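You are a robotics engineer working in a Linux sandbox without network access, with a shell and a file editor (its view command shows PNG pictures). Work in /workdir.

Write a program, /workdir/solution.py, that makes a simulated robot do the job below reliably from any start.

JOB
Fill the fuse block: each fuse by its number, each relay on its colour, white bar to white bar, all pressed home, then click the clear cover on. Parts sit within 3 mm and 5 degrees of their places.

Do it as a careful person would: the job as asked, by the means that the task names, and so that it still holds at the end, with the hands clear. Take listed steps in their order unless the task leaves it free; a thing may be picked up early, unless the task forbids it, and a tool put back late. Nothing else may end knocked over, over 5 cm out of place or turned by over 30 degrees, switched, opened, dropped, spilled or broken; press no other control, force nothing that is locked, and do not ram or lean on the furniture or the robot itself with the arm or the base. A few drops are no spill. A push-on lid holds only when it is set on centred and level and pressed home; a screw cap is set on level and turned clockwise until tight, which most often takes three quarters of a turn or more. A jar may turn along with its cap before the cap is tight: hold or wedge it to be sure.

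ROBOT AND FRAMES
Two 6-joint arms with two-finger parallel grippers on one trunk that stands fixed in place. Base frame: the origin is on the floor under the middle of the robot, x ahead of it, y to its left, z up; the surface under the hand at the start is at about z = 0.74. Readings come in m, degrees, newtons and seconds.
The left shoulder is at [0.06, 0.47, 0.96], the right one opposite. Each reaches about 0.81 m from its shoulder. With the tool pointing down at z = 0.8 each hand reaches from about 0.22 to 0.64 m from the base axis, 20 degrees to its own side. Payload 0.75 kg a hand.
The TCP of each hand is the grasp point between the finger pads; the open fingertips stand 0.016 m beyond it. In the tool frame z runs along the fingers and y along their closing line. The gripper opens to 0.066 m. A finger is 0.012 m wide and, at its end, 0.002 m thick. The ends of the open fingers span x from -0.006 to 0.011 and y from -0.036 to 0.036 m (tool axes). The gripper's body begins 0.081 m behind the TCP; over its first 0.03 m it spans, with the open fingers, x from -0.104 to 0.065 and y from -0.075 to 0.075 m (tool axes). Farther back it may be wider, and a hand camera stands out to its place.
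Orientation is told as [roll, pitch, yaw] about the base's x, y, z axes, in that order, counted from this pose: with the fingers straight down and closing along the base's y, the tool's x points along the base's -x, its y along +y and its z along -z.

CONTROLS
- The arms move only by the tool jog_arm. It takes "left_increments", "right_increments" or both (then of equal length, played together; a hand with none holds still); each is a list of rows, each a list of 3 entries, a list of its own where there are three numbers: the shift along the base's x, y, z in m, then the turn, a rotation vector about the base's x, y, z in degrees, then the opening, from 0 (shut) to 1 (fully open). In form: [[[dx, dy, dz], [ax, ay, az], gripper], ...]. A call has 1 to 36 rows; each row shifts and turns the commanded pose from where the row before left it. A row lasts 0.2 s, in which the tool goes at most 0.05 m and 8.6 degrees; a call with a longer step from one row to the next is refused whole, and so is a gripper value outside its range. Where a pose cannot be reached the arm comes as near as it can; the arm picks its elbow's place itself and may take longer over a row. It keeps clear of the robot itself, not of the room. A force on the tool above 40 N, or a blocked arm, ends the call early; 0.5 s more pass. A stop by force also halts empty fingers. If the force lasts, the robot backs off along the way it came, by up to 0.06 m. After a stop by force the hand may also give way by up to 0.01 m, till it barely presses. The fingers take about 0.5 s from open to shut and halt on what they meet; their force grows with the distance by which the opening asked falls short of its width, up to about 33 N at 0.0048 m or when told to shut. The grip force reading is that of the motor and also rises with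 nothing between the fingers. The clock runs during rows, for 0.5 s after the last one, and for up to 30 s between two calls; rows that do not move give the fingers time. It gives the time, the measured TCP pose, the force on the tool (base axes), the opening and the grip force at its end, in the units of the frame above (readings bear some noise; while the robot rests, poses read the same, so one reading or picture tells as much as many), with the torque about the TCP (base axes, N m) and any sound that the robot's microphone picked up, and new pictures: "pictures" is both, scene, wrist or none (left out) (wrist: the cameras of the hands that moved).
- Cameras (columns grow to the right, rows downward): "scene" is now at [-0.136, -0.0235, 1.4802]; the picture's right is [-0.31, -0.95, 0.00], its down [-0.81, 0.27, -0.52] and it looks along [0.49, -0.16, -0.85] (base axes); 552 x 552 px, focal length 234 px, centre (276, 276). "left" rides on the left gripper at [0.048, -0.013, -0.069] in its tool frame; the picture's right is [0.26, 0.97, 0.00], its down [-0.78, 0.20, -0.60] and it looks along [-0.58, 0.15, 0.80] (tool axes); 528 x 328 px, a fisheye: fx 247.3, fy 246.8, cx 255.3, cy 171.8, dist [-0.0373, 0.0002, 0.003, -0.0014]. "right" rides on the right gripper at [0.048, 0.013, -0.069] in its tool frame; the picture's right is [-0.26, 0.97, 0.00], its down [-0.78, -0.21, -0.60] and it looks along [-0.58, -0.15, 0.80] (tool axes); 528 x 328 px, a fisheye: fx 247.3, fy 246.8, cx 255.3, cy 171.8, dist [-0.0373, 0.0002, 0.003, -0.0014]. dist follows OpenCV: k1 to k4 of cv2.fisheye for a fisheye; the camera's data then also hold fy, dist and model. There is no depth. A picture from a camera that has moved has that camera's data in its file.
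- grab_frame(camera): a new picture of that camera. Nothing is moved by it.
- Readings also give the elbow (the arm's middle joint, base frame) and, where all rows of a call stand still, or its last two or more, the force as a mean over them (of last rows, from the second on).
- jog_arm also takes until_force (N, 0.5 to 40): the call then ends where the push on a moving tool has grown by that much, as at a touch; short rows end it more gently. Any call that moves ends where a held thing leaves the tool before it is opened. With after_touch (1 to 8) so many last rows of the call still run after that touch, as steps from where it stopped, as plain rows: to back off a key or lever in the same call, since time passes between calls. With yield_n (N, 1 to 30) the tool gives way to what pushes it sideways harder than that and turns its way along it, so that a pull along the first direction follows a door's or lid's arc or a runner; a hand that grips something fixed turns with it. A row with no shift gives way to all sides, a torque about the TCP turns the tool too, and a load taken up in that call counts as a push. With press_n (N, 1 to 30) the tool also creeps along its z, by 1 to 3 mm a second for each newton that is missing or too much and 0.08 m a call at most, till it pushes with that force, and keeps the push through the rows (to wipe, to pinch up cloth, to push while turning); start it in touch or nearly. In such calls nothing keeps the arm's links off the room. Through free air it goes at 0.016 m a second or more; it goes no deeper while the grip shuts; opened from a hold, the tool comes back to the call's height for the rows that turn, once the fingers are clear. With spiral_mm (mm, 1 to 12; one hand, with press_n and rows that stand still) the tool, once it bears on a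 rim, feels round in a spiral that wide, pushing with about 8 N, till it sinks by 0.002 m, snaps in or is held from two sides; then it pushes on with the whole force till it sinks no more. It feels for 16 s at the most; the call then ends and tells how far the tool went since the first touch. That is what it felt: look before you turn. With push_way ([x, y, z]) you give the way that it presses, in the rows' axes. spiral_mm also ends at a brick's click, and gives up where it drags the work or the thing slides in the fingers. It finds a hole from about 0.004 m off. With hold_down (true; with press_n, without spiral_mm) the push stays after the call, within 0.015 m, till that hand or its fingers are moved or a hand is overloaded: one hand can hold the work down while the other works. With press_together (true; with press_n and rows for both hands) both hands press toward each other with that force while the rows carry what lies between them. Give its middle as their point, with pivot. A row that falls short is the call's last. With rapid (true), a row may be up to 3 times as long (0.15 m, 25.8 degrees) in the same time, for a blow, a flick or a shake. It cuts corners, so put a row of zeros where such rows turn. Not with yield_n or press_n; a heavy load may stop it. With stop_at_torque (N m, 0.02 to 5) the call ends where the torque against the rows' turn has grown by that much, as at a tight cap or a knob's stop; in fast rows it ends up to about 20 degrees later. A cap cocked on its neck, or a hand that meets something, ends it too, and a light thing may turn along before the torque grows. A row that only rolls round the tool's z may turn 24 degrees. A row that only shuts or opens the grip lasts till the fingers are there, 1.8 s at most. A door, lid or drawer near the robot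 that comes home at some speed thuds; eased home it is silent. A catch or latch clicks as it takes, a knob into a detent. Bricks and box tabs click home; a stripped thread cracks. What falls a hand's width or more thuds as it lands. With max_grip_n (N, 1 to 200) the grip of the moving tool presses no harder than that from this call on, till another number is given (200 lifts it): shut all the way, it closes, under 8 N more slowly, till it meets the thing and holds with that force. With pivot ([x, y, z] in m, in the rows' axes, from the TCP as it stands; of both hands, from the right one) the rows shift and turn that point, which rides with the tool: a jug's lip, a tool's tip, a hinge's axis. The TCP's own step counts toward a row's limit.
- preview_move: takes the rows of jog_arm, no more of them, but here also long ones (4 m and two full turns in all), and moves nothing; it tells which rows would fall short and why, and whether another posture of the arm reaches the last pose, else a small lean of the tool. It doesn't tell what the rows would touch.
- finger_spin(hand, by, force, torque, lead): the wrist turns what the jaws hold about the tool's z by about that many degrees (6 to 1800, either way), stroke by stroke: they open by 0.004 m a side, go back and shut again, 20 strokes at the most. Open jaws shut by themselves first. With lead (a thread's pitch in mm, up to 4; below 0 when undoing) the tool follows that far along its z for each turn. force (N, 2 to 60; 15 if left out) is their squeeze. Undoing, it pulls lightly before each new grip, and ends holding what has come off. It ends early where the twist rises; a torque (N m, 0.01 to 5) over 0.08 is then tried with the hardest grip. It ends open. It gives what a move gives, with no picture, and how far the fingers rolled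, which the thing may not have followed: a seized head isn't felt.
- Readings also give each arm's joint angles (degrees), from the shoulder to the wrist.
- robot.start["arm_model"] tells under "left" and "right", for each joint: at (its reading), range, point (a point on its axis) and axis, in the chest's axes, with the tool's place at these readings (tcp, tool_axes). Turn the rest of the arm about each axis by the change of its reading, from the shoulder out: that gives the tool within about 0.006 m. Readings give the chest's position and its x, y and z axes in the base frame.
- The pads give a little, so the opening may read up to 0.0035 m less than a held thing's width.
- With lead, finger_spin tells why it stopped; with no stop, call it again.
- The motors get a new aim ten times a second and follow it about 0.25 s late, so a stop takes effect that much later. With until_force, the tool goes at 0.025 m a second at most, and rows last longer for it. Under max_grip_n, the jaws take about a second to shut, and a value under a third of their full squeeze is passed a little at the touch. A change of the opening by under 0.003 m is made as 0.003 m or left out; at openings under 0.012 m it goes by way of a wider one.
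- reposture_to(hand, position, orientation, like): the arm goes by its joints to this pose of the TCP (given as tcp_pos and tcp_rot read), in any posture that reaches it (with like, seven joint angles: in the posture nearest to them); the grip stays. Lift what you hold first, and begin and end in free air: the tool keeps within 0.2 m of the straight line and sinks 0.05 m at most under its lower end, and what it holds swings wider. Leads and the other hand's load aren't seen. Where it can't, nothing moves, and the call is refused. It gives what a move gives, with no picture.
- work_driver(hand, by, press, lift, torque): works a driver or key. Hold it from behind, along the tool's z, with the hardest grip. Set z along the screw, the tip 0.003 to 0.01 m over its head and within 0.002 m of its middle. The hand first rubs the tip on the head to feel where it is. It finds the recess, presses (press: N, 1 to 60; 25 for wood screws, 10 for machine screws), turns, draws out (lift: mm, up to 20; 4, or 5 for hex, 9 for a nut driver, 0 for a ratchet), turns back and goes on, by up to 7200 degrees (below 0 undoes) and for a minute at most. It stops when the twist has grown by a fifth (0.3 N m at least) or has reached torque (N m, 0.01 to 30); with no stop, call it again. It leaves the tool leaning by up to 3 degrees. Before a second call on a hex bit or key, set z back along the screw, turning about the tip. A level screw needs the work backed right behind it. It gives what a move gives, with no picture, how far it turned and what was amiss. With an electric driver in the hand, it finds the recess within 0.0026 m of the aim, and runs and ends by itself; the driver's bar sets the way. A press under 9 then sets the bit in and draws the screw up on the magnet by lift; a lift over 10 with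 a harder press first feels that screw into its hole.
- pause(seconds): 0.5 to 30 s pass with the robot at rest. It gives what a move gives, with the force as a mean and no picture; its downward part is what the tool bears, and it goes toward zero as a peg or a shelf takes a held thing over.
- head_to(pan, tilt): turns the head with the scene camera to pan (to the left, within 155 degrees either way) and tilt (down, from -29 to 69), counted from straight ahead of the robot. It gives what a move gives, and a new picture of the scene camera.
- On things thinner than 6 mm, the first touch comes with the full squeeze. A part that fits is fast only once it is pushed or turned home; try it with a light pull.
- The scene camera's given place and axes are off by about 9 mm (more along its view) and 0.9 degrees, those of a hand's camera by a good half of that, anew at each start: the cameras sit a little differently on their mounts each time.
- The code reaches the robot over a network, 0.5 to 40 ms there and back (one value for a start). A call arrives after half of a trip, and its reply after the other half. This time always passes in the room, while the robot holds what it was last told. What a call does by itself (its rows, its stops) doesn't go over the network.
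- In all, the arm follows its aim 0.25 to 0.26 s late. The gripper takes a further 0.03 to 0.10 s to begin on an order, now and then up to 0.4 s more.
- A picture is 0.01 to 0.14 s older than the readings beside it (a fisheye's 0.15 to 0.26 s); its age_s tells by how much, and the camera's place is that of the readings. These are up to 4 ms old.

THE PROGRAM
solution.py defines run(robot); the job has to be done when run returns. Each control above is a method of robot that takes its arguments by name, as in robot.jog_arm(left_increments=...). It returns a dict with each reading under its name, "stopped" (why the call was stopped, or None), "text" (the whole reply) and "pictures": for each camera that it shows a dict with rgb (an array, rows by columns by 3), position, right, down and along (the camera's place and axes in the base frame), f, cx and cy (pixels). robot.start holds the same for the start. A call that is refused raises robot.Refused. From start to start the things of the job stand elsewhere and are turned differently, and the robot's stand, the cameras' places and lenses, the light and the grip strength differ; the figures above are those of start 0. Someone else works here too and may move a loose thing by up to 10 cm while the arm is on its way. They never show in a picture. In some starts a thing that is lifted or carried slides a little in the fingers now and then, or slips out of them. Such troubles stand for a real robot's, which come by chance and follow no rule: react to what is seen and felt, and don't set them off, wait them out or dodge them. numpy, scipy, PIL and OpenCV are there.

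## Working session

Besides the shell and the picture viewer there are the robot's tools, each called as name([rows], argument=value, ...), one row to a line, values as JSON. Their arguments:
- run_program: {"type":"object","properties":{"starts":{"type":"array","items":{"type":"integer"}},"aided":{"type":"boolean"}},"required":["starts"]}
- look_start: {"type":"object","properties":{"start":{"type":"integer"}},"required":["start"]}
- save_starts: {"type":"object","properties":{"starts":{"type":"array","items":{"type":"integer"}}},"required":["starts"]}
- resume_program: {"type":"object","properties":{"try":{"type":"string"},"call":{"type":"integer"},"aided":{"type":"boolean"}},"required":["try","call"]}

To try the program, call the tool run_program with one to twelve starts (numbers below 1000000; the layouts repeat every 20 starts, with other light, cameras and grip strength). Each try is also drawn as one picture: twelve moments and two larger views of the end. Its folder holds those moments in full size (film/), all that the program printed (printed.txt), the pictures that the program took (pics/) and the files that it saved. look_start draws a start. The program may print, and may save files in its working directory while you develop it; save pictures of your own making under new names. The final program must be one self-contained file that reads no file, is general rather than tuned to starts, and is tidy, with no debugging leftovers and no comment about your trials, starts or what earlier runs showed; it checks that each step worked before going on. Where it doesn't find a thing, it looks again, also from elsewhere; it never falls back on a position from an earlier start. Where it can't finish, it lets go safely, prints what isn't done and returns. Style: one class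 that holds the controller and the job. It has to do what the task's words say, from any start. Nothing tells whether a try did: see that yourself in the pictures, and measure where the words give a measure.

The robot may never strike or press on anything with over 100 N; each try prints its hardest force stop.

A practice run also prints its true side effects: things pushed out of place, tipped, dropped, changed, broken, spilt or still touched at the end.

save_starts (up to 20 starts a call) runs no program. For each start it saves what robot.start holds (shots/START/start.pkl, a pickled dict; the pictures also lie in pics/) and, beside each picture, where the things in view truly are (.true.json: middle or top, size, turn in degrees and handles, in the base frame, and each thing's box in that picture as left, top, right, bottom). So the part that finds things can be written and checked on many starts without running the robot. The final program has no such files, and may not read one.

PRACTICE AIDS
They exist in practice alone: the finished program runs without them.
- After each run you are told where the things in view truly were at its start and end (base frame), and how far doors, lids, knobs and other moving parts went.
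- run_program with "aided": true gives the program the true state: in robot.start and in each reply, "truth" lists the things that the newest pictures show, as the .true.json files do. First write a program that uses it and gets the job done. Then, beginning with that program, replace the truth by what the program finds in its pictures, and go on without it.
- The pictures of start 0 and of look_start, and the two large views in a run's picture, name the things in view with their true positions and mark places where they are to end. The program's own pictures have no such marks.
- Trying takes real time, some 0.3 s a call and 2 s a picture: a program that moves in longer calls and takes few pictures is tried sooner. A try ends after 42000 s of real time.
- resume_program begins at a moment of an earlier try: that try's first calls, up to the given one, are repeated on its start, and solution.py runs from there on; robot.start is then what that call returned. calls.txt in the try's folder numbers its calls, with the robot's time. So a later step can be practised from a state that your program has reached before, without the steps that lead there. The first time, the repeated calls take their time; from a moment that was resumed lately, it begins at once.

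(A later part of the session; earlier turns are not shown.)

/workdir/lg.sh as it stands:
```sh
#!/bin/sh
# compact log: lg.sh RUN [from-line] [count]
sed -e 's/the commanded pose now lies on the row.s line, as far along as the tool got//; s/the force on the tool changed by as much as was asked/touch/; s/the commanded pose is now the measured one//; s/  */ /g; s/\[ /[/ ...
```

run_program(starts=[180,181,182,183,184,185,186,187,188,189,190,191], aided=true)

```text
start 180: the program ran to its end; ended at 953 s after 607 calls; force stops 0; side effects: none; picture: runs/035_start180/film.png
truly, at the start (base frame, m): fuse block middle [0.336, -0.255, 0.769], turned -89.0 degrees; blue cube relay middle [0.374, 0.004, 0.772], turned -89.0 degrees; grey cube relay middle [0.451, -0.1, 0.754], turned -27.0 degrees; green cube relay middle [0.412, 0.136, 0.754], turned -30.0 degrees; brown cube relay middle [0.375, -0.046, 0.772], turned -179.0 degrees; thirty amp fuse middle [0.258, 0.123, 0.744], turned -95.0 degrees; twenty amp fuse middle [0.28, -0.037, 0.771], turned -89.0 degrees; fifty amp fuse middle [0.281, -0.068, 0.771], turned -89.0 degrees; sixty amp fuse middle [0.25, 0.193, 0.744], turned 113.0 degrees; twenty amp fuse middle [0.282, -0.099, 0.771], turned -89.0 degrees; forty amp fuse middle [0.28, -0.006, 0.771], turned -89.0 degrees; clear fuse cover middle [0.342, -0.503, 0.784], turned -99.0 degrees; sponge middle [0.515, -0.01, 0.756]; blue work board middle [0.332, -0.255, 0.753], turned -89.0 degrees; spliced wire with shrink sleeve middle [0.522, -0.125, 0.743], turned -76.0 degrees; lithium cell middle [0.502, -0.25, 0.749], turned -78.0 degrees
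truly, at the end (base frame, m): fuse block middle [0.336, -0.255, 0.769], turned -89.0 degrees; blue cube relay middle [0.364, -0.187, 0.794], turned -89.0 degrees; grey cube relay middle [0.365, -0.232, 0.794], turned -89.0 degrees; green cube relay middle [0.366, -0.277, 0.794], turned -89.0 degrees; brown cube relay middle [0.366, -0.322, 0.794], turned -89.0 degrees; thirty amp fuse middle [0.322, -0.181, 0.791], turned 91.0 degrees; twenty amp fuse middle [0.323, -0.211, 0.791], turned -89.0 degrees; fifty amp fuse middle [0.323, -0.241, 0.791], turned -89.0 degrees; sixty amp fuse middle [0.324, -0.271, 0.791], turned 91.0 degrees; twenty amp fuse middle [0.324, -0.301, 0.791], turned -89.0 degrees; forty amp fuse middle [0.325, -0.331, 0.791], turned -89.0 degrees; clear fuse cover middle [0.344, -0.255, 0.804], turned -89.0 degrees; blue work board middle [0.332, -0.255, 0.753], turned -89.0 degrees; red test probe middle [0.5, -0.46, 0.745], turned -90.0 degrees; multimeter knob middle [0.541, -0.35, 0.776], turned to 0.0 degrees (shut 0.0, open 120.0); memory stick middle [0.515, 0.418, 0.775], turned -90.0 degrees
truly, parts that move: multimeter knob turns from 0 (shut) to 120 (open) degrees: 0 at the start, 0 to 0 on the way, 0 at the end
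The block is filled and covered.
end t=953 calls 607 cpu 34

start 181: the program ran to its end; ended at 992 s after 625 calls; force stops 0; side effects: none; picture: runs/035_start181/film.png
truly, at the start (base frame, m): fuse block middle [0.285, -0.193, 0.769], turned -89.0 degrees; blue cube relay middle [0.323, 0.065, 0.772], turned -89.0 degrees; grey cube relay middle [0.325, -0.035, 0.772], turned -89.0 degrees; green cube relay middle [0.348, 0.177, 0.759], turned 120.0 degrees; brown cube relay middle [0.324, 0.015, 0.772], turned -179.0 degrees; thirty amp fuse middle [0.209, 0.175, 0.744], turned 93.0 degrees; twenty amp fuse middle [0.23, 0.025, 0.771], turned -89.0 degrees; fifty amp fuse middle [0.23, -0.006, 0.771], turned -89.0 degrees; sixty amp fuse middle [0.349, 0.265, 0.744], turned 17.0 degrees; twenty amp fuse middle [0.231, -0.037, 0.771], turned -89.0 degrees; forty amp fuse middle [0.23, 0.056, 0.771], turned -89.0 degrees; clear fuse cover middle [0.285, -0.43, 0.784], turned -89.0 degrees; sponge middle [0.465, 0.04, 0.756]; multimeter knob middle [0.491, -0.3, 0.776], turned to 0.0 degrees (shut 0.0, open 120.0); multimeter middle [0.505, -0.305, 0.754], turned -90.0 degrees; lithium cell middle [0.452, -0.2, 0.749], turned -78.0 degrees
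truly, at the end (base frame, m): fuse block middle [0.283, -0.195, 0.769], turned -88.0 degrees; blue cube relay middle [0.311, -0.127, 0.794], turned -88.0 degrees; grey cube relay middle [0.312, -0.172, 0.794], turned -89.0 degrees; green cube relay middle [0.313, -0.217, 0.794], turned -89.0 degrees; brown cube relay middle [0.315, -0.262, 0.794], turned -89.0 degrees; thirty amp fuse middle [0.269, -0.12, 0.791], turned 92.0 degrees; twenty amp fuse middle [0.272, -0.24, 0.791], turned -88.0 degrees; fifty amp fuse middle [0.27, -0.18, 0.791], turned -88.0 degrees; sixty amp fuse middle [0.271, -0.21, 0.791], turned 92.0 degrees; twenty amp fuse middle [0.269, -0.15, 0.791], turned -88.0 degrees; forty amp fuse middle [0.273, -0.27, 0.791], turned -88.0 degrees; clear fuse cover middle [0.291, -0.195, 0.804], turned -88.0 degrees; red test probe middle [0.45, -0.41, 0.745], turned -90.0 degrees; black test probe middle [0.474, -0.41, 0.745], turned -90.0 degrees; multimeter knob middle [0.491, -0.3, 0.776], turned to 0.0 degrees (shut 0.0, open 120.0); usb hub middle [0.465, 0.44, 0.749], turned -90.0 degrees
truly, parts that move: multimeter knob turns from 0 (shut) to 120 (open) degrees: 0 at the start, 0 to 0 on the way, 0 at the end
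Setback: the blue relay is not where it was.
The block is filled and covered.
end t=992 calls 625 cpu 46

start 182: the program ran to its end; ended at 1164 s after 714 calls; force stops 0; side effects: none; picture: runs/035_start182/film.png
truly, at the start (base frame, m): fuse block middle [0.288, -0.208, 0.769], turned -90.0 degrees; blue cube relay middle [0.328, 0.05, 0.772], turned -90.0 degrees; grey cube relay middle [0.329, -0.05, 0.772], turned -90.0 degrees; green cube relay middle [0.367, 0.111, 0.766], turned -138.0 degrees; brown cube relay middle [0.328, 0.0, 0.772], turned -180.0 degrees; thirty amp fuse middle [0.384, 0.193, 0.744], turned -176.0 degrees; twenty amp fuse middle [0.234, 0.011, 0.771], turned -90.0 degrees; fifty amp fuse middle [0.234, -0.02, 0.771], turned -90.0 degrees; sixty amp fuse middle [0.233, 0.104, 0.771], turned -90.0 degrees; twenty amp fuse middle [0.254, -0.059, 0.771], turned 41.0 degrees; forty amp fuse middle [0.234, 0.042, 0.771], turned -90.0 degrees; clear fuse cover middle [0.286, -0.445, 0.784], turned -90.0 degrees; sponge middle [0.465, 0.04, 0.756]; spliced wire with shrink sleeve middle [0.472, -0.075, 0.743], turned -76.0 degrees; multimeter knob middle [0.491, -0.3, 0.776], turned to 0.0 degrees (shut 0.0, open 120.0); blue work board middle [0.284, -0.208, 0.753], turned -90.0 degrees
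truly, at the end (base frame, m): fuse block middle [0.286, -0.21, 0.769], turned -89.0 degrees; blue cube relay middle [0.315, -0.142, 0.794], turned -90.0 degrees; grey cube relay middle [0.315, -0.187, 0.794], turned -90.0 degrees; green cube relay middle [0.316, -0.232, 0.794], turned -89.0 degrees; brown cube relay middle [0.317, -0.277, 0.794], turned -89.0 degrees; thirty amp fuse middle [0.273, -0.135, 0.791], turned 91.0 degrees; twenty amp fuse middle [0.273, -0.165, 0.791], turned -89.0 degrees; fifty amp fuse middle [0.273, -0.195, 0.791], turned -89.0 degrees; sixty amp fuse middle [0.274, -0.225, 0.791], turned 91.0 degrees; twenty amp fuse middle [0.274, -0.255, 0.791], turned -89.0 degrees; forty amp fuse middle [0.275, -0.285, 0.791], turned -89.0 degrees; clear fuse cover middle [0.294, -0.209, 0.804], turned -89.0 degrees; red test probe middle [0.45, -0.41, 0.745], turned -90.0 degrees; black test probe middle [0.474, -0.41, 0.745], turned -90.0 degrees; multimeter knob middle [0.491, -0.3, 0.776], turned to 0.0 degrees (shut 0.0, open 120.0); usb hub middle [0.465, 0.44, 0.749], turned -90.0 degrees
truly, parts that move: multimeter knob turns from 0 (shut) to 120 (open) degrees: 0 at the start, 0 to 0 on the way, 0 at the end
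Setback: the blue fuse is not where it was.
The block is filled and covered.
end t=1164 calls 714 cpu 52

start 183: the program ran to its end; ended at 1126 s after 714 calls; force stops 1, the hardest at 40 N; side effects: none; picture: runs/035_start183/film.png
truly, at the start (base frame, m): fuse block middle [0.388, -0.202, 0.769], turned -89.0 degrees; blue cube relay middle [0.424, 0.057, 0.772], turned -89.0 degrees; grey cube relay middle [0.426, -0.043, 0.772], turned -89.0 degrees; green cube relay middle [0.423, 0.213, 0.754], turned 95.0 degrees; brown cube relay middle [0.425, 0.007, 0.772], turned -179.0 degrees; thirty amp fuse middle [0.352, 0.118, 0.77], turned -3.0 degrees; twenty amp fuse middle [0.331, 0.016, 0.771], turned -89.0 degrees; fifty amp fuse middle [0.332, -0.015, 0.771], turned -89.0 degrees; sixty amp fuse middle [0.477, 0.208, 0.744], turned -61.0 degrees; twenty amp fuse middle [0.332, -0.046, 0.771], turned -89.0 degrees; forty amp fuse middle [0.33, 0.047, 0.771], turned -89.0 degrees; clear fuse cover middle [0.389, -0.439, 0.784], turned -89.0 degrees; blue work board middle [0.384, -0.202, 0.753], turned -89.0 degrees; lithium cell middle [0.552, -0.2, 0.749], turned -78.0 degrees; multimeter knob middle [0.591, -0.3, 0.776], turned to 0.0 degrees (shut 0.0, open 120.0); lithium cell middle [0.605, -0.168, 0.749], turned 8.0 degrees
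truly, at the end (base frame, m): fuse block middle [0.387, -0.203, 0.769], turned -89.0 degrees; blue cube relay middle [0.416, -0.135, 0.794], turned -90.0 degrees; grey cube relay middle [0.417, -0.18, 0.794], turned -89.0 degrees; green cube relay middle [0.417, -0.224, 0.794], turned -89.0 degrees; brown cube relay middle [0.419, -0.269, 0.794], turned -90.0 degrees; thirty amp fuse middle [0.373, -0.128, 0.791], turned 91.0 degrees; twenty amp fuse middle [0.374, -0.158, 0.791], turned -89.0 degrees; fifty amp fuse middle [0.375, -0.188, 0.791], turned -89.0 degrees; sixty amp fuse middle [0.375, -0.218, 0.791], turned 91.0 degrees; twenty amp fuse middle [0.376, -0.248, 0.791], turned -89.0 degrees; forty amp fuse middle [0.377, -0.278, 0.791], turned 91.0 degrees; clear fuse cover middle [0.395, -0.202, 0.804], turned -89.0 degrees; blue work board middle [0.383, -0.203, 0.753], turned -89.0 degrees; red test probe middle [0.55, -0.41, 0.745], turned -90.0 degrees; black test probe middle [0.574, -0.41, 0.745], turned -90.0 degrees; memory stick middle [0.565, 0.468, 0.775], turned -90.0 degrees
truly, parts that move: multimeter knob turns from 0 (shut) to 120 (open) degrees: 0 at the start, 0 to 0 on the way, 0 at the end
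Setback: the brown relay did not find its socket.
The block is filled and covered.
end t=1126 calls 714 cpu 55

start 184: the program ran to its end; ended at 1218 s after 760 calls; force stops 0; side effects: none; picture: runs/035_start184/film.png
truly, at the start (base frame, m): fuse block middle [0.349, -0.161, 0.769], turned -89.0 degrees; blue cube relay middle [0.457, 0.167, 0.761], turned 44.0 degrees; grey cube relay middle [0.473, -0.044, 0.754], turned -2.0 degrees; green cube relay middle [0.376, 0.211, 0.754], turned 132.0 degrees; brown cube relay middle [0.428, 0.012, 0.766], turned 3.0 degrees; thirty amp fuse middle [0.291, 0.119, 0.771], turned -89.0 degrees; twenty amp fuse middle [0.292, 0.057, 0.771], turned -89.0 degrees; fifty amp fuse middle [0.293, 0.026, 0.771], turned -89.0 degrees; sixty amp fuse middle [0.272, 0.225, 0.744], turned 98.0 degrees; twenty amp fuse middle [0.294, -0.005, 0.771], turned -89.0 degrees; forty amp fuse middle [0.292, 0.088, 0.771], turned -89.0 degrees; clear fuse cover middle [0.348, -0.413, 0.784], turned 84.0 degrees; blue work board middle [0.345, -0.161, 0.753], turned -89.0 degrees; multimeter knob middle [0.541, -0.25, 0.776], turned to 0.0 degrees (shut 0.0, open 120.0); lithium cell middle [0.502, -0.15, 0.749], turned -78.0 degrees; multimeter middle [0.555, -0.255, 0.754], turned -90.0 degrees
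truly, at the end (base frame, m): fuse block middle [0.348, -0.161, 0.769], turned -89.0 degrees; blue cube relay middle [0.377, -0.093, 0.794], turned -89.0 degrees; grey cube relay middle [0.378, -0.138, 0.794], turned -88.0 degrees; green cube relay middle [0.379, -0.183, 0.794], turned -89.0 degrees; brown cube relay middle [0.38, -0.228, 0.794], turned -90.0 degrees; thirty amp fuse middle [0.335, -0.087, 0.791], turned 91.0 degrees; twenty amp fuse middle [0.335, -0.117, 0.791], turned 91.0 degrees; fifty amp fuse middle [0.336, -0.147, 0.791], turned -89.0 degrees; sixty amp fuse middle [0.337, -0.177, 0.791], turned 91.0 degrees; twenty amp fuse middle [0.337, -0.207, 0.791], turned -89.0 degrees; forty amp fuse middle [0.338, -0.237, 0.791], turned 91.0 degrees; clear fuse cover middle [0.356, -0.161, 0.804], turned 91.0 degrees; red test probe middle [0.5, -0.36, 0.745], turned -90.0 degrees; black test probe middle [0.524, -0.36, 0.745], turned -90.0 degrees; usb hub middle [0.515, 0.49, 0.749], turned -90.0 degrees; multimeter knob middle [0.541, -0.25, 0.776], turned to 0.0 degrees (shut 0.0, open 120.0)
truly, parts that move: multimeter knob turns from 0 (shut) to 120 (open) degrees: 0 at the start, 0 to 0 on the way, 0 at the end
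Setback: the fingers did not shut on the right thing.
The block is filled and covered.
end t=1218 calls 760 cpu 54

start 185: the program ran to its end; ended at 950 s after 578 calls; force stops 0; side effects: none; picture: runs/035_start185/film.png
truly, at the start (base frame, m): fuse block middle [0.349, -0.31, 0.769], turned -90.0 degrees; blue cube relay middle [0.411, 0.043, 0.763], turned 90.0 degrees; grey cube relay middle [0.461, -0.166, 0.754], turned 115.0 degrees; green cube relay middle [0.437, 0.085, 0.754], turned -53.0 degrees; brown cube relay middle [0.391, -0.102, 0.772], turned -180.0 degrees; thirty amp fuse middle [0.296, -0.029, 0.771], turned -90.0 degrees; twenty amp fuse middle [0.296, -0.091, 0.771], turned -90.0 degrees; fifty amp fuse middle [0.297, -0.122, 0.771], turned -90.0 degrees; sixty amp fuse middle [0.317, 0.078, 0.744], turned 137.0 degrees; twenty amp fuse middle [0.297, -0.153, 0.771], turned -90.0 degrees; forty amp fuse middle [0.296, -0.06, 0.771], turned -90.0 degrees; clear fuse cover middle [0.346, -0.547, 0.784], turned -90.0 degrees; sponge middle [0.515, -0.06, 0.756]; multimeter knob middle [0.541, -0.4, 0.776], turned to 0.0 degrees (shut 0.0, open 120.0); spliced wire with shrink sleeve middle [0.522, -0.175, 0.743], turned -76.0 degrees; blue work board middle [0.345, -0.31, 0.753], turned -90.0 degrees
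truly, at the end (base frame, m): fuse block middle [0.349, -0.31, 0.769], turned -90.0 degrees; blue cube relay middle [0.379, -0.243, 0.794], turned -90.0 degrees; grey cube relay middle [0.379, -0.288, 0.794], turned -90.0 degrees; green cube relay middle [0.379, -0.332, 0.794], turned -90.0 degrees; brown cube relay middle [0.379, -0.377, 0.794], turned -90.0 degrees; thirty amp fuse middle [0.336, -0.235, 0.791], turned -90.0 degrees; twenty amp fuse middle [0.336, -0.265, 0.791], turned -90.0 degrees; fifty amp fuse middle [0.336, -0.295, 0.791], turned -90.0 degrees; sixty amp fuse middle [0.337, -0.325, 0.791], turned 90.0 degrees; twenty amp fuse middle [0.337, -0.355, 0.791], turned -90.0 degrees; forty amp fuse middle [0.337, -0.385, 0.791], turned -90.0 degrees; clear fuse cover middle [0.357, -0.31, 0.804], turned 90.0 degrees; blue work board middle [0.345, -0.31, 0.753], turned -90.0 degrees; memory stick middle [0.515, 0.368, 0.775], turned -90.0 degrees; multimeter knob middle [0.541, -0.4, 0.776], turned to 0.0 degrees (shut 0.0, open 120.0); lithium cell middle [0.502, -0.3, 0.749], turned -78.0 degrees
truly, parts that move: multimeter knob turns from 0 (shut) to 120 (open) degrees: 0 at the start, 0 to 0 on the way, 0 at the end
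The block is filled and covered.
end t=950 calls 578 cpu 32

start 186: the program ran to its end; ended at 1287 s after 767 calls; force stops 0; side effects: none; picture: runs/035_start186/film.png
truly, at the start (base frame, m): fuse block middle [0.284, -0.209, 0.769], turned -91.0 degrees; blue cube relay middle [0.329, 0.049, 0.772], turned -91.0 degrees; grey cube relay middle [0.328, -0.051, 0.772], turned -91.0 degrees; green cube relay middle [0.347, 0.174, 0.758], turned 113.0 degrees; brown cube relay middle [0.328, -0.001, 0.772], turned 179.0 degrees; thirty amp fuse middle [0.226, 0.144, 0.752], turned 90.0 degrees; twenty amp fuse middle [0.234, 0.011, 0.771], turned -91.0 degrees; fifty amp fuse middle [0.234, -0.02, 0.771], turned -91.0 degrees; sixty amp fuse middle [0.247, 0.241, 0.744], turned -46.0 degrees; twenty amp fuse middle [0.234, -0.051, 0.771], turned -91.0 degrees; forty amp fuse middle [0.274, 0.074, 0.756], turned 87.0 degrees; clear fuse cover middle [0.303, -0.449, 0.784], turned 174.0 degrees; sponge middle [0.465, 0.04, 0.756]; multimeter knob middle [0.491, -0.3, 0.776], turned to 0.0 degrees (shut 0.0, open 120.0); multimeter middle [0.505, -0.305, 0.754], turned -90.0 degrees; spliced wire with shrink sleeve middle [0.472, -0.075, 0.743], turned -76.0 degrees
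truly, at the end (base frame, m): fuse block middle [0.283, -0.209, 0.769], turned -91.0 degrees; blue cube relay middle [0.314, -0.142, 0.794], turned -90.0 degrees; grey cube relay middle [0.313, -0.187, 0.794], turned -89.0 degrees; green cube relay middle [0.313, -0.232, 0.794], turned -90.0 degrees; brown cube relay middle [0.313, -0.277, 0.794], turned -90.0 degrees; thirty amp fuse middle [0.272, -0.134, 0.791], turned 89.0 degrees; twenty amp fuse middle [0.272, -0.164, 0.791], turned -91.0 degrees; fifty amp fuse middle [0.271, -0.194, 0.791], turned -91.0 degrees; sixty amp fuse middle [0.271, -0.224, 0.791], turned 89.0 degrees; twenty amp fuse middle [0.271, -0.254, 0.791], turned -91.0 degrees; forty amp fuse middle [0.27, -0.284, 0.791], turned 89.0 degrees; clear fuse cover middle [0.291, -0.209, 0.804], turned -91.0 degrees; red test probe middle [0.45, -0.41, 0.745], turned -90.0 degrees; black test probe middle [0.474, -0.41, 0.745], turned -90.0 degrees; memory stick middle [0.465, 0.468, 0.775], turned -90.0 degrees; multimeter knob middle [0.491, -0.3, 0.776], turned to 0.0 degrees (shut 0.0, open 120.0)
truly, parts that move: multimeter knob turns from 0 (shut) to 120 (open) degrees: 0 at the start, 0 to 0 on the way, 0 at the end
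The block is filled and covered.
end t=1287 calls 767 cpu 75

start 187: the program ran to its end; ended at 1344 s after 849 calls; force stops 0; side effects: none; picture: runs/035_start187/film.png
truly, at the start (base frame, m): fuse block middle [0.346, -0.125, 0.769], turned -91.0 degrees; blue cube relay middle [0.392, 0.133, 0.772], turned -91.0 degrees; grey cube relay middle [0.484, -0.024, 0.754], turned 8.0 degrees; green cube relay middle [0.463, 0.187, 0.759], turned 11.0 degrees; brown cube relay middle [0.391, 0.083, 0.772], turned 179.0 degrees; thirty amp fuse middle [0.298, 0.157, 0.771], turned -91.0 degrees; twenty amp fuse middle [0.297, 0.095, 0.771], turned -91.0 degrees; fifty amp fuse middle [0.297, 0.064, 0.771], turned -91.0 degrees; sixty amp fuse middle [0.337, 0.202, 0.756], turned -71.0 degrees; twenty amp fuse middle [0.296, 0.033, 0.771], turned -91.0 degrees; forty amp fuse middle [0.298, 0.126, 0.771], turned -91.0 degrees; clear fuse cover middle [0.339, -0.362, 0.784], turned -91.0 degrees; blue work board middle [0.342, -0.125, 0.753], turned -91.0 degrees; lithium cell middle [0.502, -0.15, 0.749], turned -78.0 degrees; spliced wire with shrink sleeve middle [0.522, -0.025, 0.743], turned -76.0 degrees; lithium cell middle [0.555, -0.118, 0.749], turned 8.0 degrees
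truly, at the end (base frame, m): fuse block middle [0.346, -0.125, 0.769], turned -91.0 degrees; blue cube relay middle [0.377, -0.058, 0.794], turned -91.0 degrees; grey cube relay middle [0.376, -0.103, 0.793], turned -91.0 degrees; green cube relay middle [0.375, -0.148, 0.794], turned -91.0 degrees; brown cube relay middle [0.375, -0.193, 0.794], turned -91.0 degrees; thirty amp fuse middle [0.335, -0.05, 0.791], turned 89.0 degrees; twenty amp fuse middle [0.334, -0.08, 0.791], turned 89.0 degrees; fifty amp fuse middle [0.334, -0.11, 0.791], turned 89.0 degrees; sixty amp fuse middle [0.333, -0.14, 0.791], turned 89.0 degrees; twenty amp fuse middle [0.333, -0.17, 0.791], turned -91.0 degrees; forty amp fuse middle [0.332, -0.2, 0.791], turned 89.0 degrees; clear fuse cover middle [0.354, -0.125, 0.804], turned -91.0 degrees; red test probe middle [0.5, -0.36, 0.745], turned -90.0 degrees; black test probe middle [0.524, -0.36, 0.745], turned -90.0 degrees; multimeter knob middle [0.541, -0.25, 0.776], turned to 0.0 degrees (shut 0.0, open 120.0); usb hub middle [0.515, 0.49, 0.749], turned -90.0 degrees
truly, parts that move: multimeter knob turns from 0 (shut) to 120 (open) degrees: 0 at the start, 0 to 0 on the way, 0 at the end
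The block is filled and covered.
end t=1344 calls 849 cpu 93

start 188: the program ran to its end; ended at 1341 s after 808 calls; force stops 2, the hardest at 43 N; side effects: none; picture: runs/035_start188/film.png
truly, at the start (base frame, m): fuse block middle [0.287, -0.245, 0.769], turned -91.0 degrees; blue cube relay middle [0.334, 0.012, 0.772], turned -91.0 degrees; grey cube relay middle [0.428, -0.085, 0.754], turned -38.0 degrees; green cube relay middle [0.349, 0.157, 0.754], turned 73.0 degrees; brown cube relay middle [0.333, -0.038, 0.772], turned 179.0 degrees; thirty amp fuse middle [0.267, 0.101, 0.756], turned 89.0 degrees; twenty amp fuse middle [0.239, -0.025, 0.771], turned -91.0 degrees; fifty amp fuse middle [0.239, -0.056, 0.771], turned -91.0 degrees; sixty amp fuse middle [0.241, 0.068, 0.771], turned -91.0 degrees; twenty amp fuse middle [0.238, -0.087, 0.771], turned -91.0 degrees; forty amp fuse middle [0.24, 0.006, 0.771], turned -91.0 degrees; clear fuse cover middle [0.278, -0.482, 0.784], turned -91.0 degrees; sponge middle [0.465, -0.01, 0.756]; spliced wire with shrink sleeve middle [0.472, -0.125, 0.743], turned -76.0 degrees; blue work board middle [0.283, -0.245, 0.753], turned -91.0 degrees; relay board middle [0.57, -0.11, 0.75], turned -90.0 degrees
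truly, at the end (base frame, m): fuse block middle [0.286, -0.245, 0.769], turned -91.0 degrees; blue cube relay middle [0.317, -0.178, 0.793], turned -92.0 degrees; grey cube relay middle [0.316, -0.223, 0.793], turned -91.0 degrees; green cube relay middle [0.316, -0.268, 0.794], turned -92.0 degrees; brown cube relay middle [0.315, -0.313, 0.794], turned -92.0 degrees; thirty amp fuse middle [0.275, -0.17, 0.791], turned 89.0 degrees; twenty amp fuse middle [0.273, -0.29, 0.791], turned 89.0 degrees; fifty amp fuse middle [0.274, -0.23, 0.791], turned 89.0 degrees; sixty amp fuse middle [0.273, -0.26, 0.791], turned 89.0 degrees; twenty amp fuse middle [0.275, -0.2, 0.791], turned 89.0 degrees; forty amp fuse middle [0.272, -0.32, 0.791], turned 89.0 degrees; clear fuse cover middle [0.294, -0.245, 0.804], turned 89.0 degrees; memory stick middle [0.465, 0.418, 0.775], turned -90.0 degrees; multimeter knob middle [0.491, -0.35, 0.776], turned to 0.0 degrees (shut 0.0, open 120.0); red test probe middle [0.45, -0.46, 0.745], turned -90.0 degrees; black test probe middle [0.474, -0.46, 0.745], turned -90.0 degrees
truly, parts that move: multimeter knob turns from 0 (shut) to 120 (open) degrees: 0 at the start, 0 to 0 on the way, 0 at the end
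Setback: the fingers did not shut on the right thing.
Setback: the brown relay did not find its socket.
Setback: the brown relay did not find its socket.
Setback: the brown relay did not find its socket.
Setback: the brown relay is not where it was.
The grey relay does not look seated.
The block is filled and covered.
end t=1341 calls 808 cpu 46

start 189: the program ran to its end; ended at 1060 s after 639 calls; force stops 0; side effects: none; picture: runs/035_start189/film.png
truly, at the start (base frame, m): fuse block middle [0.296, -0.159, 0.769], turned -90.0 degrees; blue cube relay middle [0.378, 0.135, 0.766], turned -25.0 degrees; grey cube relay middle [0.385, -0.016, 0.766], turned -10.0 degrees; green cube relay middle [0.36, 0.203, 0.754], turned -158.0 degrees; brown cube relay middle [0.381, 0.045, 0.766], turned -112.0 degrees; thirty amp fuse middle [0.325, 0.28, 0.744], turned 8.0 degrees; twenty amp fuse middle [0.246, 0.06, 0.771], turned -90.0 degrees; fifty amp fuse middle [0.246, 0.029, 0.771], turned -90.0 degrees; sixty amp fuse middle [0.247, 0.153, 0.771], turned -90.0 degrees; twenty amp fuse middle [0.246, -0.002, 0.771], turned -90.0 degrees; forty amp fuse middle [0.246, 0.091, 0.771], turned -90.0 degrees; clear fuse cover middle [0.29, -0.396, 0.784], turned -90.0 degrees; multimeter knob middle [0.491, -0.25, 0.776], turned to 0.0 degrees (shut 0.0, open 120.0); sponge middle [0.465, 0.09, 0.756]; multimeter middle [0.505, -0.255, 0.754], turned -90.0 degrees; lithium cell middle [0.452, -0.15, 0.749], turned -78.0 degrees
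truly, at the end (base frame, m): fuse block middle [0.296, -0.16, 0.769], turned -91.0 degrees; blue cube relay middle [0.327, -0.093, 0.794], turned -91.0 degrees; grey cube relay middle [0.326, -0.138, 0.794], turned -90.0 degrees; green cube relay middle [0.326, -0.183, 0.794], turned -90.0 degrees; brown cube relay middle [0.325, -0.228, 0.794], turned -91.0 degrees; thirty amp fuse middle [0.284, -0.085, 0.791], turned 89.0 degrees; twenty amp fuse middle [0.284, -0.115, 0.791], turned 89.0 degrees; fifty amp fuse middle [0.284, -0.145, 0.791], turned -91.0 degrees; sixty amp fuse middle [0.284, -0.175, 0.791], turned -91.0 degrees; twenty amp fuse middle [0.283, -0.205, 0.791], turned -91.0 degrees; forty amp fuse middle [0.283, -0.235, 0.791], turned 89.0 degrees; clear fuse cover middle [0.304, -0.16, 0.804], turned -91.0 degrees; red test probe middle [0.45, -0.36, 0.745], turned -90.0 degrees; black test probe middle [0.474, -0.36, 0.745], turned -90.0 degrees; multimeter knob middle [0.491, -0.25, 0.776], turned to 0.0 degrees (shut 0.0, open 120.0); usb hub middle [0.465, 0.49, 0.749], turned -90.0 degrees
truly, parts that move: multimeter knob turns from 0 (shut) to 120 (open) degrees: 0 at the start, 0 to 0 on the way, 0 at the end
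The block is filled and covered.
end t=1060 calls 639 cpu 44

start 190: the program ran to its end; ended at 1175 s after 718 calls; force stops 0; side effects: none; picture: runs/035_start190/film.png
truly, at the start (base frame, m): fuse block middle [0.352, -0.14, 0.769], turned -90.0 degrees; blue cube relay middle [0.442, 0.168, 0.766], turned 25.0 degrees; grey cube relay middle [0.394, 0.018, 0.772], turned -90.0 degrees; green cube relay middle [0.386, 0.248, 0.754], turned 22.0 degrees; brown cube relay middle [0.435, 0.05, 0.766], turned 15.0 degrees; thirty amp fuse middle [0.3, 0.141, 0.771], turned -90.0 degrees; twenty amp fuse middle [0.3, 0.079, 0.771], turned -90.0 degrees; fifty amp fuse middle [0.3, 0.048, 0.771], turned -90.0 degrees; sixty amp fuse middle [0.268, 0.269, 0.744], turned -79.0 degrees; twenty amp fuse middle [0.3, 0.017, 0.771], turned -90.0 degrees; forty amp fuse middle [0.3, 0.11, 0.771], turned -90.0 degrees; clear fuse cover middle [0.348, -0.377, 0.784], turned -90.0 degrees; sponge middle [0.515, 0.09, 0.756]; blue work board middle [0.348, -0.14, 0.753], turned -90.0 degrees; spliced wire with shrink sleeve middle [0.522, -0.025, 0.743], turned -76.0 degrees; lithium cell middle [0.502, -0.15, 0.749], turned -78.0 degrees
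truly, at the end (base frame, m): fuse block middle [0.352, -0.141, 0.769], turned -90.0 degrees; blue cube relay middle [0.382, -0.073, 0.794], turned -91.0 degrees; grey cube relay middle [0.382, -0.118, 0.794], turned -90.0 degrees; green cube relay middle [0.381, -0.163, 0.794], turned -91.0 degrees; brown cube relay middle [0.381, -0.208, 0.794], turned -91.0 degrees; thirty amp fuse middle [0.339, -0.066, 0.791], turned -90.0 degrees; twenty amp fuse middle [0.339, -0.096, 0.791], turned -90.0 degrees; fifty amp fuse middle [0.339, -0.126, 0.791], turned 90.0 degrees; sixty amp fuse middle [0.339, -0.156, 0.791], turned 90.0 degrees; twenty amp fuse middle [0.339, -0.186, 0.791], turned -90.0 degrees; forty amp fuse middle [0.339, -0.216, 0.791], turned 90.0 degrees; clear fuse cover middle [0.36, -0.141, 0.804], turned -90.0 degrees; red test probe middle [0.5, -0.36, 0.745], turned -90.0 degrees; black test probe middle [0.524, -0.36, 0.745], turned -90.0 degrees; multimeter knob middle [0.541, -0.25, 0.776], turned to 0.0 degrees (shut 0.0, open 120.0); usb hub middle [0.515, 0.49, 0.749], turned -90.0 degrees
truly, parts that move: multimeter knob turns from 0 (shut) to 120 (open) degrees: 0 at the start, 0 to 0 on the way, 0 at the end
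The block is filled and covered.
end t=1175 calls 718 cpu 56

start 191: the program ran to its end; ended at 1321 s after 811 calls; force stops 0; side effects: none; picture: runs/035_start191/film.png
truly, at the start (base frame, m): fuse block middle [0.34, -0.121, 0.769], turned -89.0 degrees; blue cube relay middle [0.377, 0.138, 0.772], turned -89.0 degrees; grey cube relay middle [0.478, -0.02, 0.754], turned -118.0 degrees; green cube relay middle [0.426, 0.253, 0.758], turned 80.0 degrees; brown cube relay middle [0.378, 0.088, 0.772], turned -179.0 degrees; thirty amp fuse middle [0.283, 0.159, 0.771], turned -89.0 degrees; twenty amp fuse middle [0.284, 0.097, 0.771], turned -89.0 degrees; fifty amp fuse middle [0.284, 0.066, 0.771], turned -89.0 degrees; sixty amp fuse middle [0.307, 0.226, 0.756], turned 57.0 degrees; twenty amp fuse middle [0.285, 0.035, 0.771], turned -89.0 degrees; forty amp fuse middle [0.283, 0.128, 0.771], turned -89.0 degrees; clear fuse cover middle [0.34, -0.358, 0.784], turned -89.0 degrees; blue work board middle [0.336, -0.121, 0.753], turned -89.0 degrees; lithium cell middle [0.502, -0.15, 0.749], turned -78.0 degrees; spliced wire with shrink sleeve middle [0.522, -0.025, 0.743], turned -76.0 degrees; lithium cell middle [0.555, -0.118, 0.749], turned 8.0 degrees
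truly, at the end (base frame, m): fuse block middle [0.339, -0.122, 0.769], turned -89.0 degrees; blue cube relay middle [0.368, -0.054, 0.794], turned -89.0 degrees; grey cube relay middle [0.369, -0.099, 0.794], turned -88.0 degrees; green cube relay middle [0.37, -0.144, 0.794], turned -88.0 degrees; brown cube relay middle [0.371, -0.189, 0.794], turned -89.0 degrees; thirty amp fuse middle [0.326, -0.047, 0.791], turned 91.0 degrees; twenty amp fuse middle [0.326, -0.077, 0.791], turned 91.0 degrees; fifty amp fuse middle [0.327, -0.107, 0.791], turned 91.0 degrees; sixty amp fuse middle [0.327, -0.137, 0.791], turned 91.0 degrees; twenty amp fuse middle [0.328, -0.167, 0.791], turned 91.0 degrees; forty amp fuse middle [0.328, -0.197, 0.791], turned 91.0 degrees; clear fuse cover middle [0.347, -0.121, 0.804], turned -89.0 degrees; red test probe middle [0.5, -0.36, 0.745], turned -90.0 degrees; black test probe middle [0.524, -0.36, 0.745], turned -90.0 degrees; multimeter knob middle [0.541, -0.25, 0.776], turned to 0.0 degrees (shut 0.0, open 120.0); usb hub middle [0.515, 0.49, 0.749], turned -90.0 degrees
truly, parts that move: multimeter knob turns from 0 (shut) to 120 (open) degrees: 0 at the start, 0 to 0 on the way, 0 at the end
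The block is filled and covered.
end t=1321 calls 811 cpu 74
```

```bash
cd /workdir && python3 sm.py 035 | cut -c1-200
```

```text
== 035_start180 end t=953 calls 607 cpu 34 | feed p90 [1.1 0.9 1.1] max [1.4 1.9 2.5] clicks 23,28,23,23,28,28,28,23,28,28,18 circles 4 E0 [ 4.   -2.4  -0.15] share min 0.38
== 035_start181 end t=992 calls 625 cpu 46 | feed p90 [1.1 0.9 1.5] max [3.3 2.5 3.8] clicks 18,18,23,23,28,23,23,23,28,28,18 circles 8 E0 [ 8.1  1.4 -0.5] share min 0.42
    plan green fuse [215. 169. 744.] lead 0.14 err [5.4 0. 0.2] tilt 90/88 NONE
    refit 362 pick sc 0.08 [-0.3 0. -0.1] [0. 0.7 -0.] err [-82.8 -23.6 0.] tilt 90/90 was [-83.2 -23.7 0.] t 90/90
    !! 362 ('the blue relay is not where it was') <pick 360 t=554 blue relay
== 035_start182 end t=1164 calls 714 cpu 52 | feed p90 [1.1 1.1 1.9] max [ 2.6  1.6 12.7] clicks 23,23,23,18,28,28,28,34,28,28,23 circles 7 E0 [-6.8  0.7 -0.1] share min 0.46
    refit 226 pick sc 0.04 [-0. 1.1 0.5] [-0.8 0. -0.] err [62.9 -65. 0.1] tilt 90/88 was [61.9 -64.6 0.1] t 90/88
    !! 226 ('the blue fuse is not where it was') <pick 224 t=351 blue fuse
== 035_start183 end t=1126 calls 714 cpu 55 | feed p90 [1.3 1.4 1.2] max [6.9 8.4 2.9] clicks 28,18,23,28,23,23,23,23,42,28,28 circles 6 E0 [ 5.2 -3.8 -0.7] share min 0.34
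    bars [4. -62. -57. -53.]
    [529] stopped in row 3 (right hand): the force on the tool passed its limit at 40 N  after the stop); the comm
    !! 630 ('the brown relay did not find its socket') <insert 606 t=921
== 035_start184 end t=1218 calls 760 cpu 54 | feed p90 [1.2 1.3 1.5] max [2.3 3.2 3.8] clicks 18,14,28,18,28,18,23,18,28,23,28 circles 1 E0 [ 3.9  7.2 -0.5] share min 0.39
    bars [-2. -92. -84. -48.]
    !! 635 ('the fingers did not shut on the right thing') <pick 619 t=993 brown relay
== 035_start185 end t=950 calls 578 cpu 32 | feed p90 [1.1 1.1 1.4] max [2.3 1.7 3.9] clicks 18,23,28,23,18,23,23,23,23,28,18 circles 5 E0 [ 4.3  1.2 -0.7] share min 0.43
== 035_start186 end t=1287 calls 767 cpu 75 | feed p90 [1.3 1.1 1. ] max [2.  2.4 3.9] clicks 23,18,23,23,18,23,28,23,28,18,23 circles 5 E0 [-0.7 -0.2 -0.5] share min 0.39
    plan green fuse [231. 142. 751.] lead 0.12 err [-1.1 -1.4 -0.9] tilt 87/87 NONE
    plan green fuse [231. 143. 752.] lead 0.16 err [-1. -0.9 -0.7] tilt 86/88 NONE
    plan green fuse [238. 148. 750.] lead 0.29 err [-1. -1.2 0.] tilt 89/88 NONE
== 035_start187 end t=1344 calls 849 cpu 93 | feed p90 [1.1 1.3 1.2] max [1.9 2.5 2.8] clicks 18,18,14,18,23,18,28,23,23,28,23 circles 0 E0 [ 0.7 -2.  -0.5] share min 0.39
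== 035_start188 end t=1341 calls 808 cpu 46 | feed p90 [1.4 1.4 1.2] max [7.2 2.4 3.4] clicks 23,23,18,28,23,28,23,28,28,34,23 circles 16 E0 [ 1.6  0.8 -0.6] share min 0.3
    found brown relay [335. -38. 775.] lead 0.14 err [2.5 6.1 2.5] tilt 90/0
    found brown relay NONE
    found brown relay [335. -39. 775.] lead 0.18 err [2.1 5.1 2.8] tilt 90/0
    refit 488 pick sc 0.70 [-1. -0.2 1.4] [0.1 -0.1 -0.3] err [1.1 3.7 2.6] tilt 90/0 was [2.1 5.1 2.8] t 90/0
    refit 504 check_hold sc 0.78 [-0.8 1.8 -1.] [0.5 -0.1 -0.1] err [1.6 2.5 3.7] tilt 90/1 was [2.4 1.4 1.8] t 90/1
    refit 505 check_hold sc 0.83 [0. 0.7 0.3] [0.3 -0. 0.] err [1.8 2.4 4.6] tilt 91/1 was [1.8 2.6 3.8] t 90/1
    refit 507 check_hold sc 0.82 [-0. 0.9 0.4] [0.1 0. 0.] err [0.2 9.4 -1.5] tilt 45/46 was [0.2 9. -2.4] t 45/46
    refit 514 hand_over sc 0.42 [3.2 -0.1 -1.5] [0.5 0.2 0.4] err [5. 9.9 -3.1] tilt 46/46 was [1.8 9.3 -2.] t 45/46
    !! 526 ('the fingers did not shut on the right thing') <hand_over 504 t=802
    refit 529 check_hold sc 0.63 [-0. -0.2 -0.4] [0.1 -0.1 -0.] err [0.8 9.8 -1.7] tilt 46/45 was [0.8 9.7 -1.3] t 45/45
    refit 531 check_hold sc 0.63 [-0. -0.1 -0.] [0.1 -0.1 -0.] err [0.7 9.9 -1.6] tilt 45/46 was [0.8 9.9 -1.5] t 45/46
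    refit 538 hand_over sc 0.41 [3.7 -0.4 0.7] [1.1 -0.3 -0.3] err [4.7 10.7 -2.7] tilt 47/46 was [1.1 11.8 -3.] t 45/46
    refit 552 check_hold sc 0.30 [1.9 -0.5 0.2] [0. 0. 0.1] err [-4.1 -1.3 4.2] tilt 0/91 was [-4.6 -3.1 4.] t 0/91
    refit 554 check_hold sc 0.34 [2.3 -0.8 -0.4] [0. -0.1 0.2] err [-3.6 -1.4 3.] tilt 0/91 was [-4.3 -3.7 3.4] t 0/91
    !! 571 ('the brown relay did not find its socket') <insert 550 t=858
    refit 576 check_hold sc 0.39 [2.2 -0.7 0.6] [0. 0.2 0.2] err [-3.9 -1.1 3.] tilt 0/89 was [-4.7 -3.2 2.4] t 0/89
    refit 578 check_hold sc 0.36 [0.4 -0.5 -2.] [-0. -0.5 0.2] err [-3.3 -3.1 0.9] tilt 0/89 was [-3.8 -3.5 2.9] t 0/89
    bars [-73. -102. -37. -69.]
    !! 592 ('the brown relay did not find its socket') <insert 574 t=906
    refit 597 check_hold sc 0.24 [-0.4 -0.1 -0.9] [0. 0. 0.] err [-2.7 6. 1.7] tilt 0/89 was [-2.4 6.1 2.7] t 0/89
    refit 599 check_hold sc 0.37 [2.1 -0.7 -0.5] [0. -0.2 0.2] err [-0.8 5.3 2.1] tilt 0/89 was [-2.9 6. 2.6] t 0/89
    bars [-73. -102. -77. -69.]
== 035_start189 end t=1060 calls 639 cpu 44 | feed p90 [0.9 0.9 1. ] max [1.1 1.6 2.3] clicks 23,18,18,18,23,23,28,28,28,28,18 circles 4 E0 [ 1.7  0.2 -0.5] share min 0.39
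== 035_start190 end t=1175 calls 718 cpu 56 | feed p90 [1.4 1.  1.4] max [3.6 2.2 7.7] clicks 23,14,18,23,23,28,18,18,23,18,18 circles 5 E0 [ 3.9 -3.4 -0.6] share min 0.34
== 035_start191 end t=1321 calls 811 cpu 74 | feed p90 [0.7 1.1 1. ] max [1.3 2.8 2.4] clicks 18,14,23,18,18,18,23,28,28,23,18 circles 8 E0 [-4.3 -0.6 -0.7] share min 0.22
```

```bash
cd /workdir && ./lg.sh 035_start188 1 16 150; echo ...; grep -n "brown" runs/035_start188/log.txt | cut -c1-170 | sed 's/  */ /g'; ls runs/035_start188/finds; cat t_wb3.py
```

```text
survey 2 t=4
 found brown relay [335. -38. 775.] lead 0.14 err [2.5 6.1 2.5] tilt 90/0
 found green relay [349. 152. 754.] lead 0.45 err [2.2 1.1 -0.1] tilt 91/90
 found grey relay [425. -82. 754.] lead 0.30 err [1.9 -0.5 -0.1] tilt 90/90
 found blue relay [337. 12. 778.] lead 0.19 err [2.6 0.1 -0.] tilt 0/0
 found orange fuse [242. 7. 776.] lead 0.18 err [2.2 0.5 -1.2] tilt 0/0
 found yellow fuse [241. -25. 776.] lead 0.12 err [2.5 0.3 -1.2] tilt 1/0
 found blue fuse [243. 69. 775.] lead 0.06 err [2. 1.2 -2.1] tilt 0/0
 found red fuse [241. -56. 776.] lead 0.16 err [1.6 0.4 -1.2] tilt 0/0
 found yellow fuse [240. -87. 776.] lead 0.17 err [2. 0.3 -1.2] tilt 0/0
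 found green fuse [269. 96. 754.] lead 0.15 err [2.9 1.2 -2.3] tilt 90/88
inspect 34 t=79 green fuse
 found green fuse [269. 97. 755.] lead 0.27 err [2.9 1.9 -0.6] tilt 90/88
 plan green fuse [269. 97. 755.] lead 0.27 err [2.9 1.9 -0.6] tilt 90/88 l direct c2.9 lean0 sz29+15 roll0 bite7
pick 40 t=108 green fuse
 refit 42 pick sc 0.75 [-0. -1.2 0.3] [1.3 0. -0.] err [1.8 1.6 -0.6] tilt 90/88 was [2.9 1.9 -0.6] t 90/88
...
2: found brown relay [335. -38. 775.] lead 0.14 err [2.5 6.1 2.5] tilt 90/0
242:inspect 473 t=746 brown relay
243: found brown relay NONE
244: found brown relay [335. -39. 775.] lead 0.18 err [2.1 5.1 2.8] tilt 90/0
245: plan brown relay [335. -39. 775.] lead 0.18 err [2.1 5.1 2.8] tilt 90/0 l direct c1.0 lean0 sz28+15 roll0 bite17
246:pick 485 t=776 brown relay
282:!! 571 RuntimeError('the brown relay did not find its socket')
300:!! 592 RuntimeError('the brown relay did not find its socket')
318:!! 613 RuntimeError('the brown relay did not find its socket')
322:inspect 625 t=1006 brown relay
323: found brown relay [294. 169. 754.] lead 0.15 err [ 1.6 3.7 -0.3] tilt 90/90
324: plan brown relay [294. 169. 754.] lead 0.15 err [ 1.6 3.7 -0.3] tilt 90/90 l direct c0.0 lean0 sz28+15 roll0 bite17
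325:pick 632 t=1028 brown relay
327:!! 635 RuntimeError('the brown relay is not where it was')
328:inspect 638 t=1040 brown relay
329: found brown relay NONE
330: found brown relay [282. 237. 754.] lead 0.18 err [1.2 3.3 0.1] tilt 91/90
331: plan brown relay [282. 237. 754.] lead 0.18 err [1.2 3.3 0.1] tilt 91/90 l direct c0.1 lean1 sz28+15 roll0 bite17
332:pick 650 t=1069 brown relay
0034.pkl
0040.pkl
0316.pkl
0347.pkl
0413.pkl
0479.pkl
0485.pkl
0632.pkl
0644.pkl
0650.pkl
0725.pkl
0731.pkl
import pickle,numpy as np,collections
R=pickle.load(open('/tmp/wb2_0.pkl','rb'))+pickle.load(open('/tmp/wb2_1.pkl','rb'))
G=collections.defaultdict(list)
for r in R: G[r[2],r[3]].append(r)
for k in sorted(G):
    g=G[k]; ok=[r for r in g if r[4] and r[7]<20]; sc=np.array([r[5] for r in ok])
    print('%-13s %-3s n%d none %d wrong %d tilt>8 %d  sc p2/10/50 %s lead<.1 %d'%(*k,len(g),sum(not r[4] for r in g),sum(r[4] and r[7]>=20 for r in g),sum(r[8]>8 for r in ok),np.round(np.percentile(sc,[2,10,50]),2),sum(r[6]<.1 for r in ok)))
for r in R:
    if r[3]!='off' and (not r[4] or r[7]>=20 or r[8]>8 or r[5]<.62): print(r[:5],np.round(r[5:],2))
```

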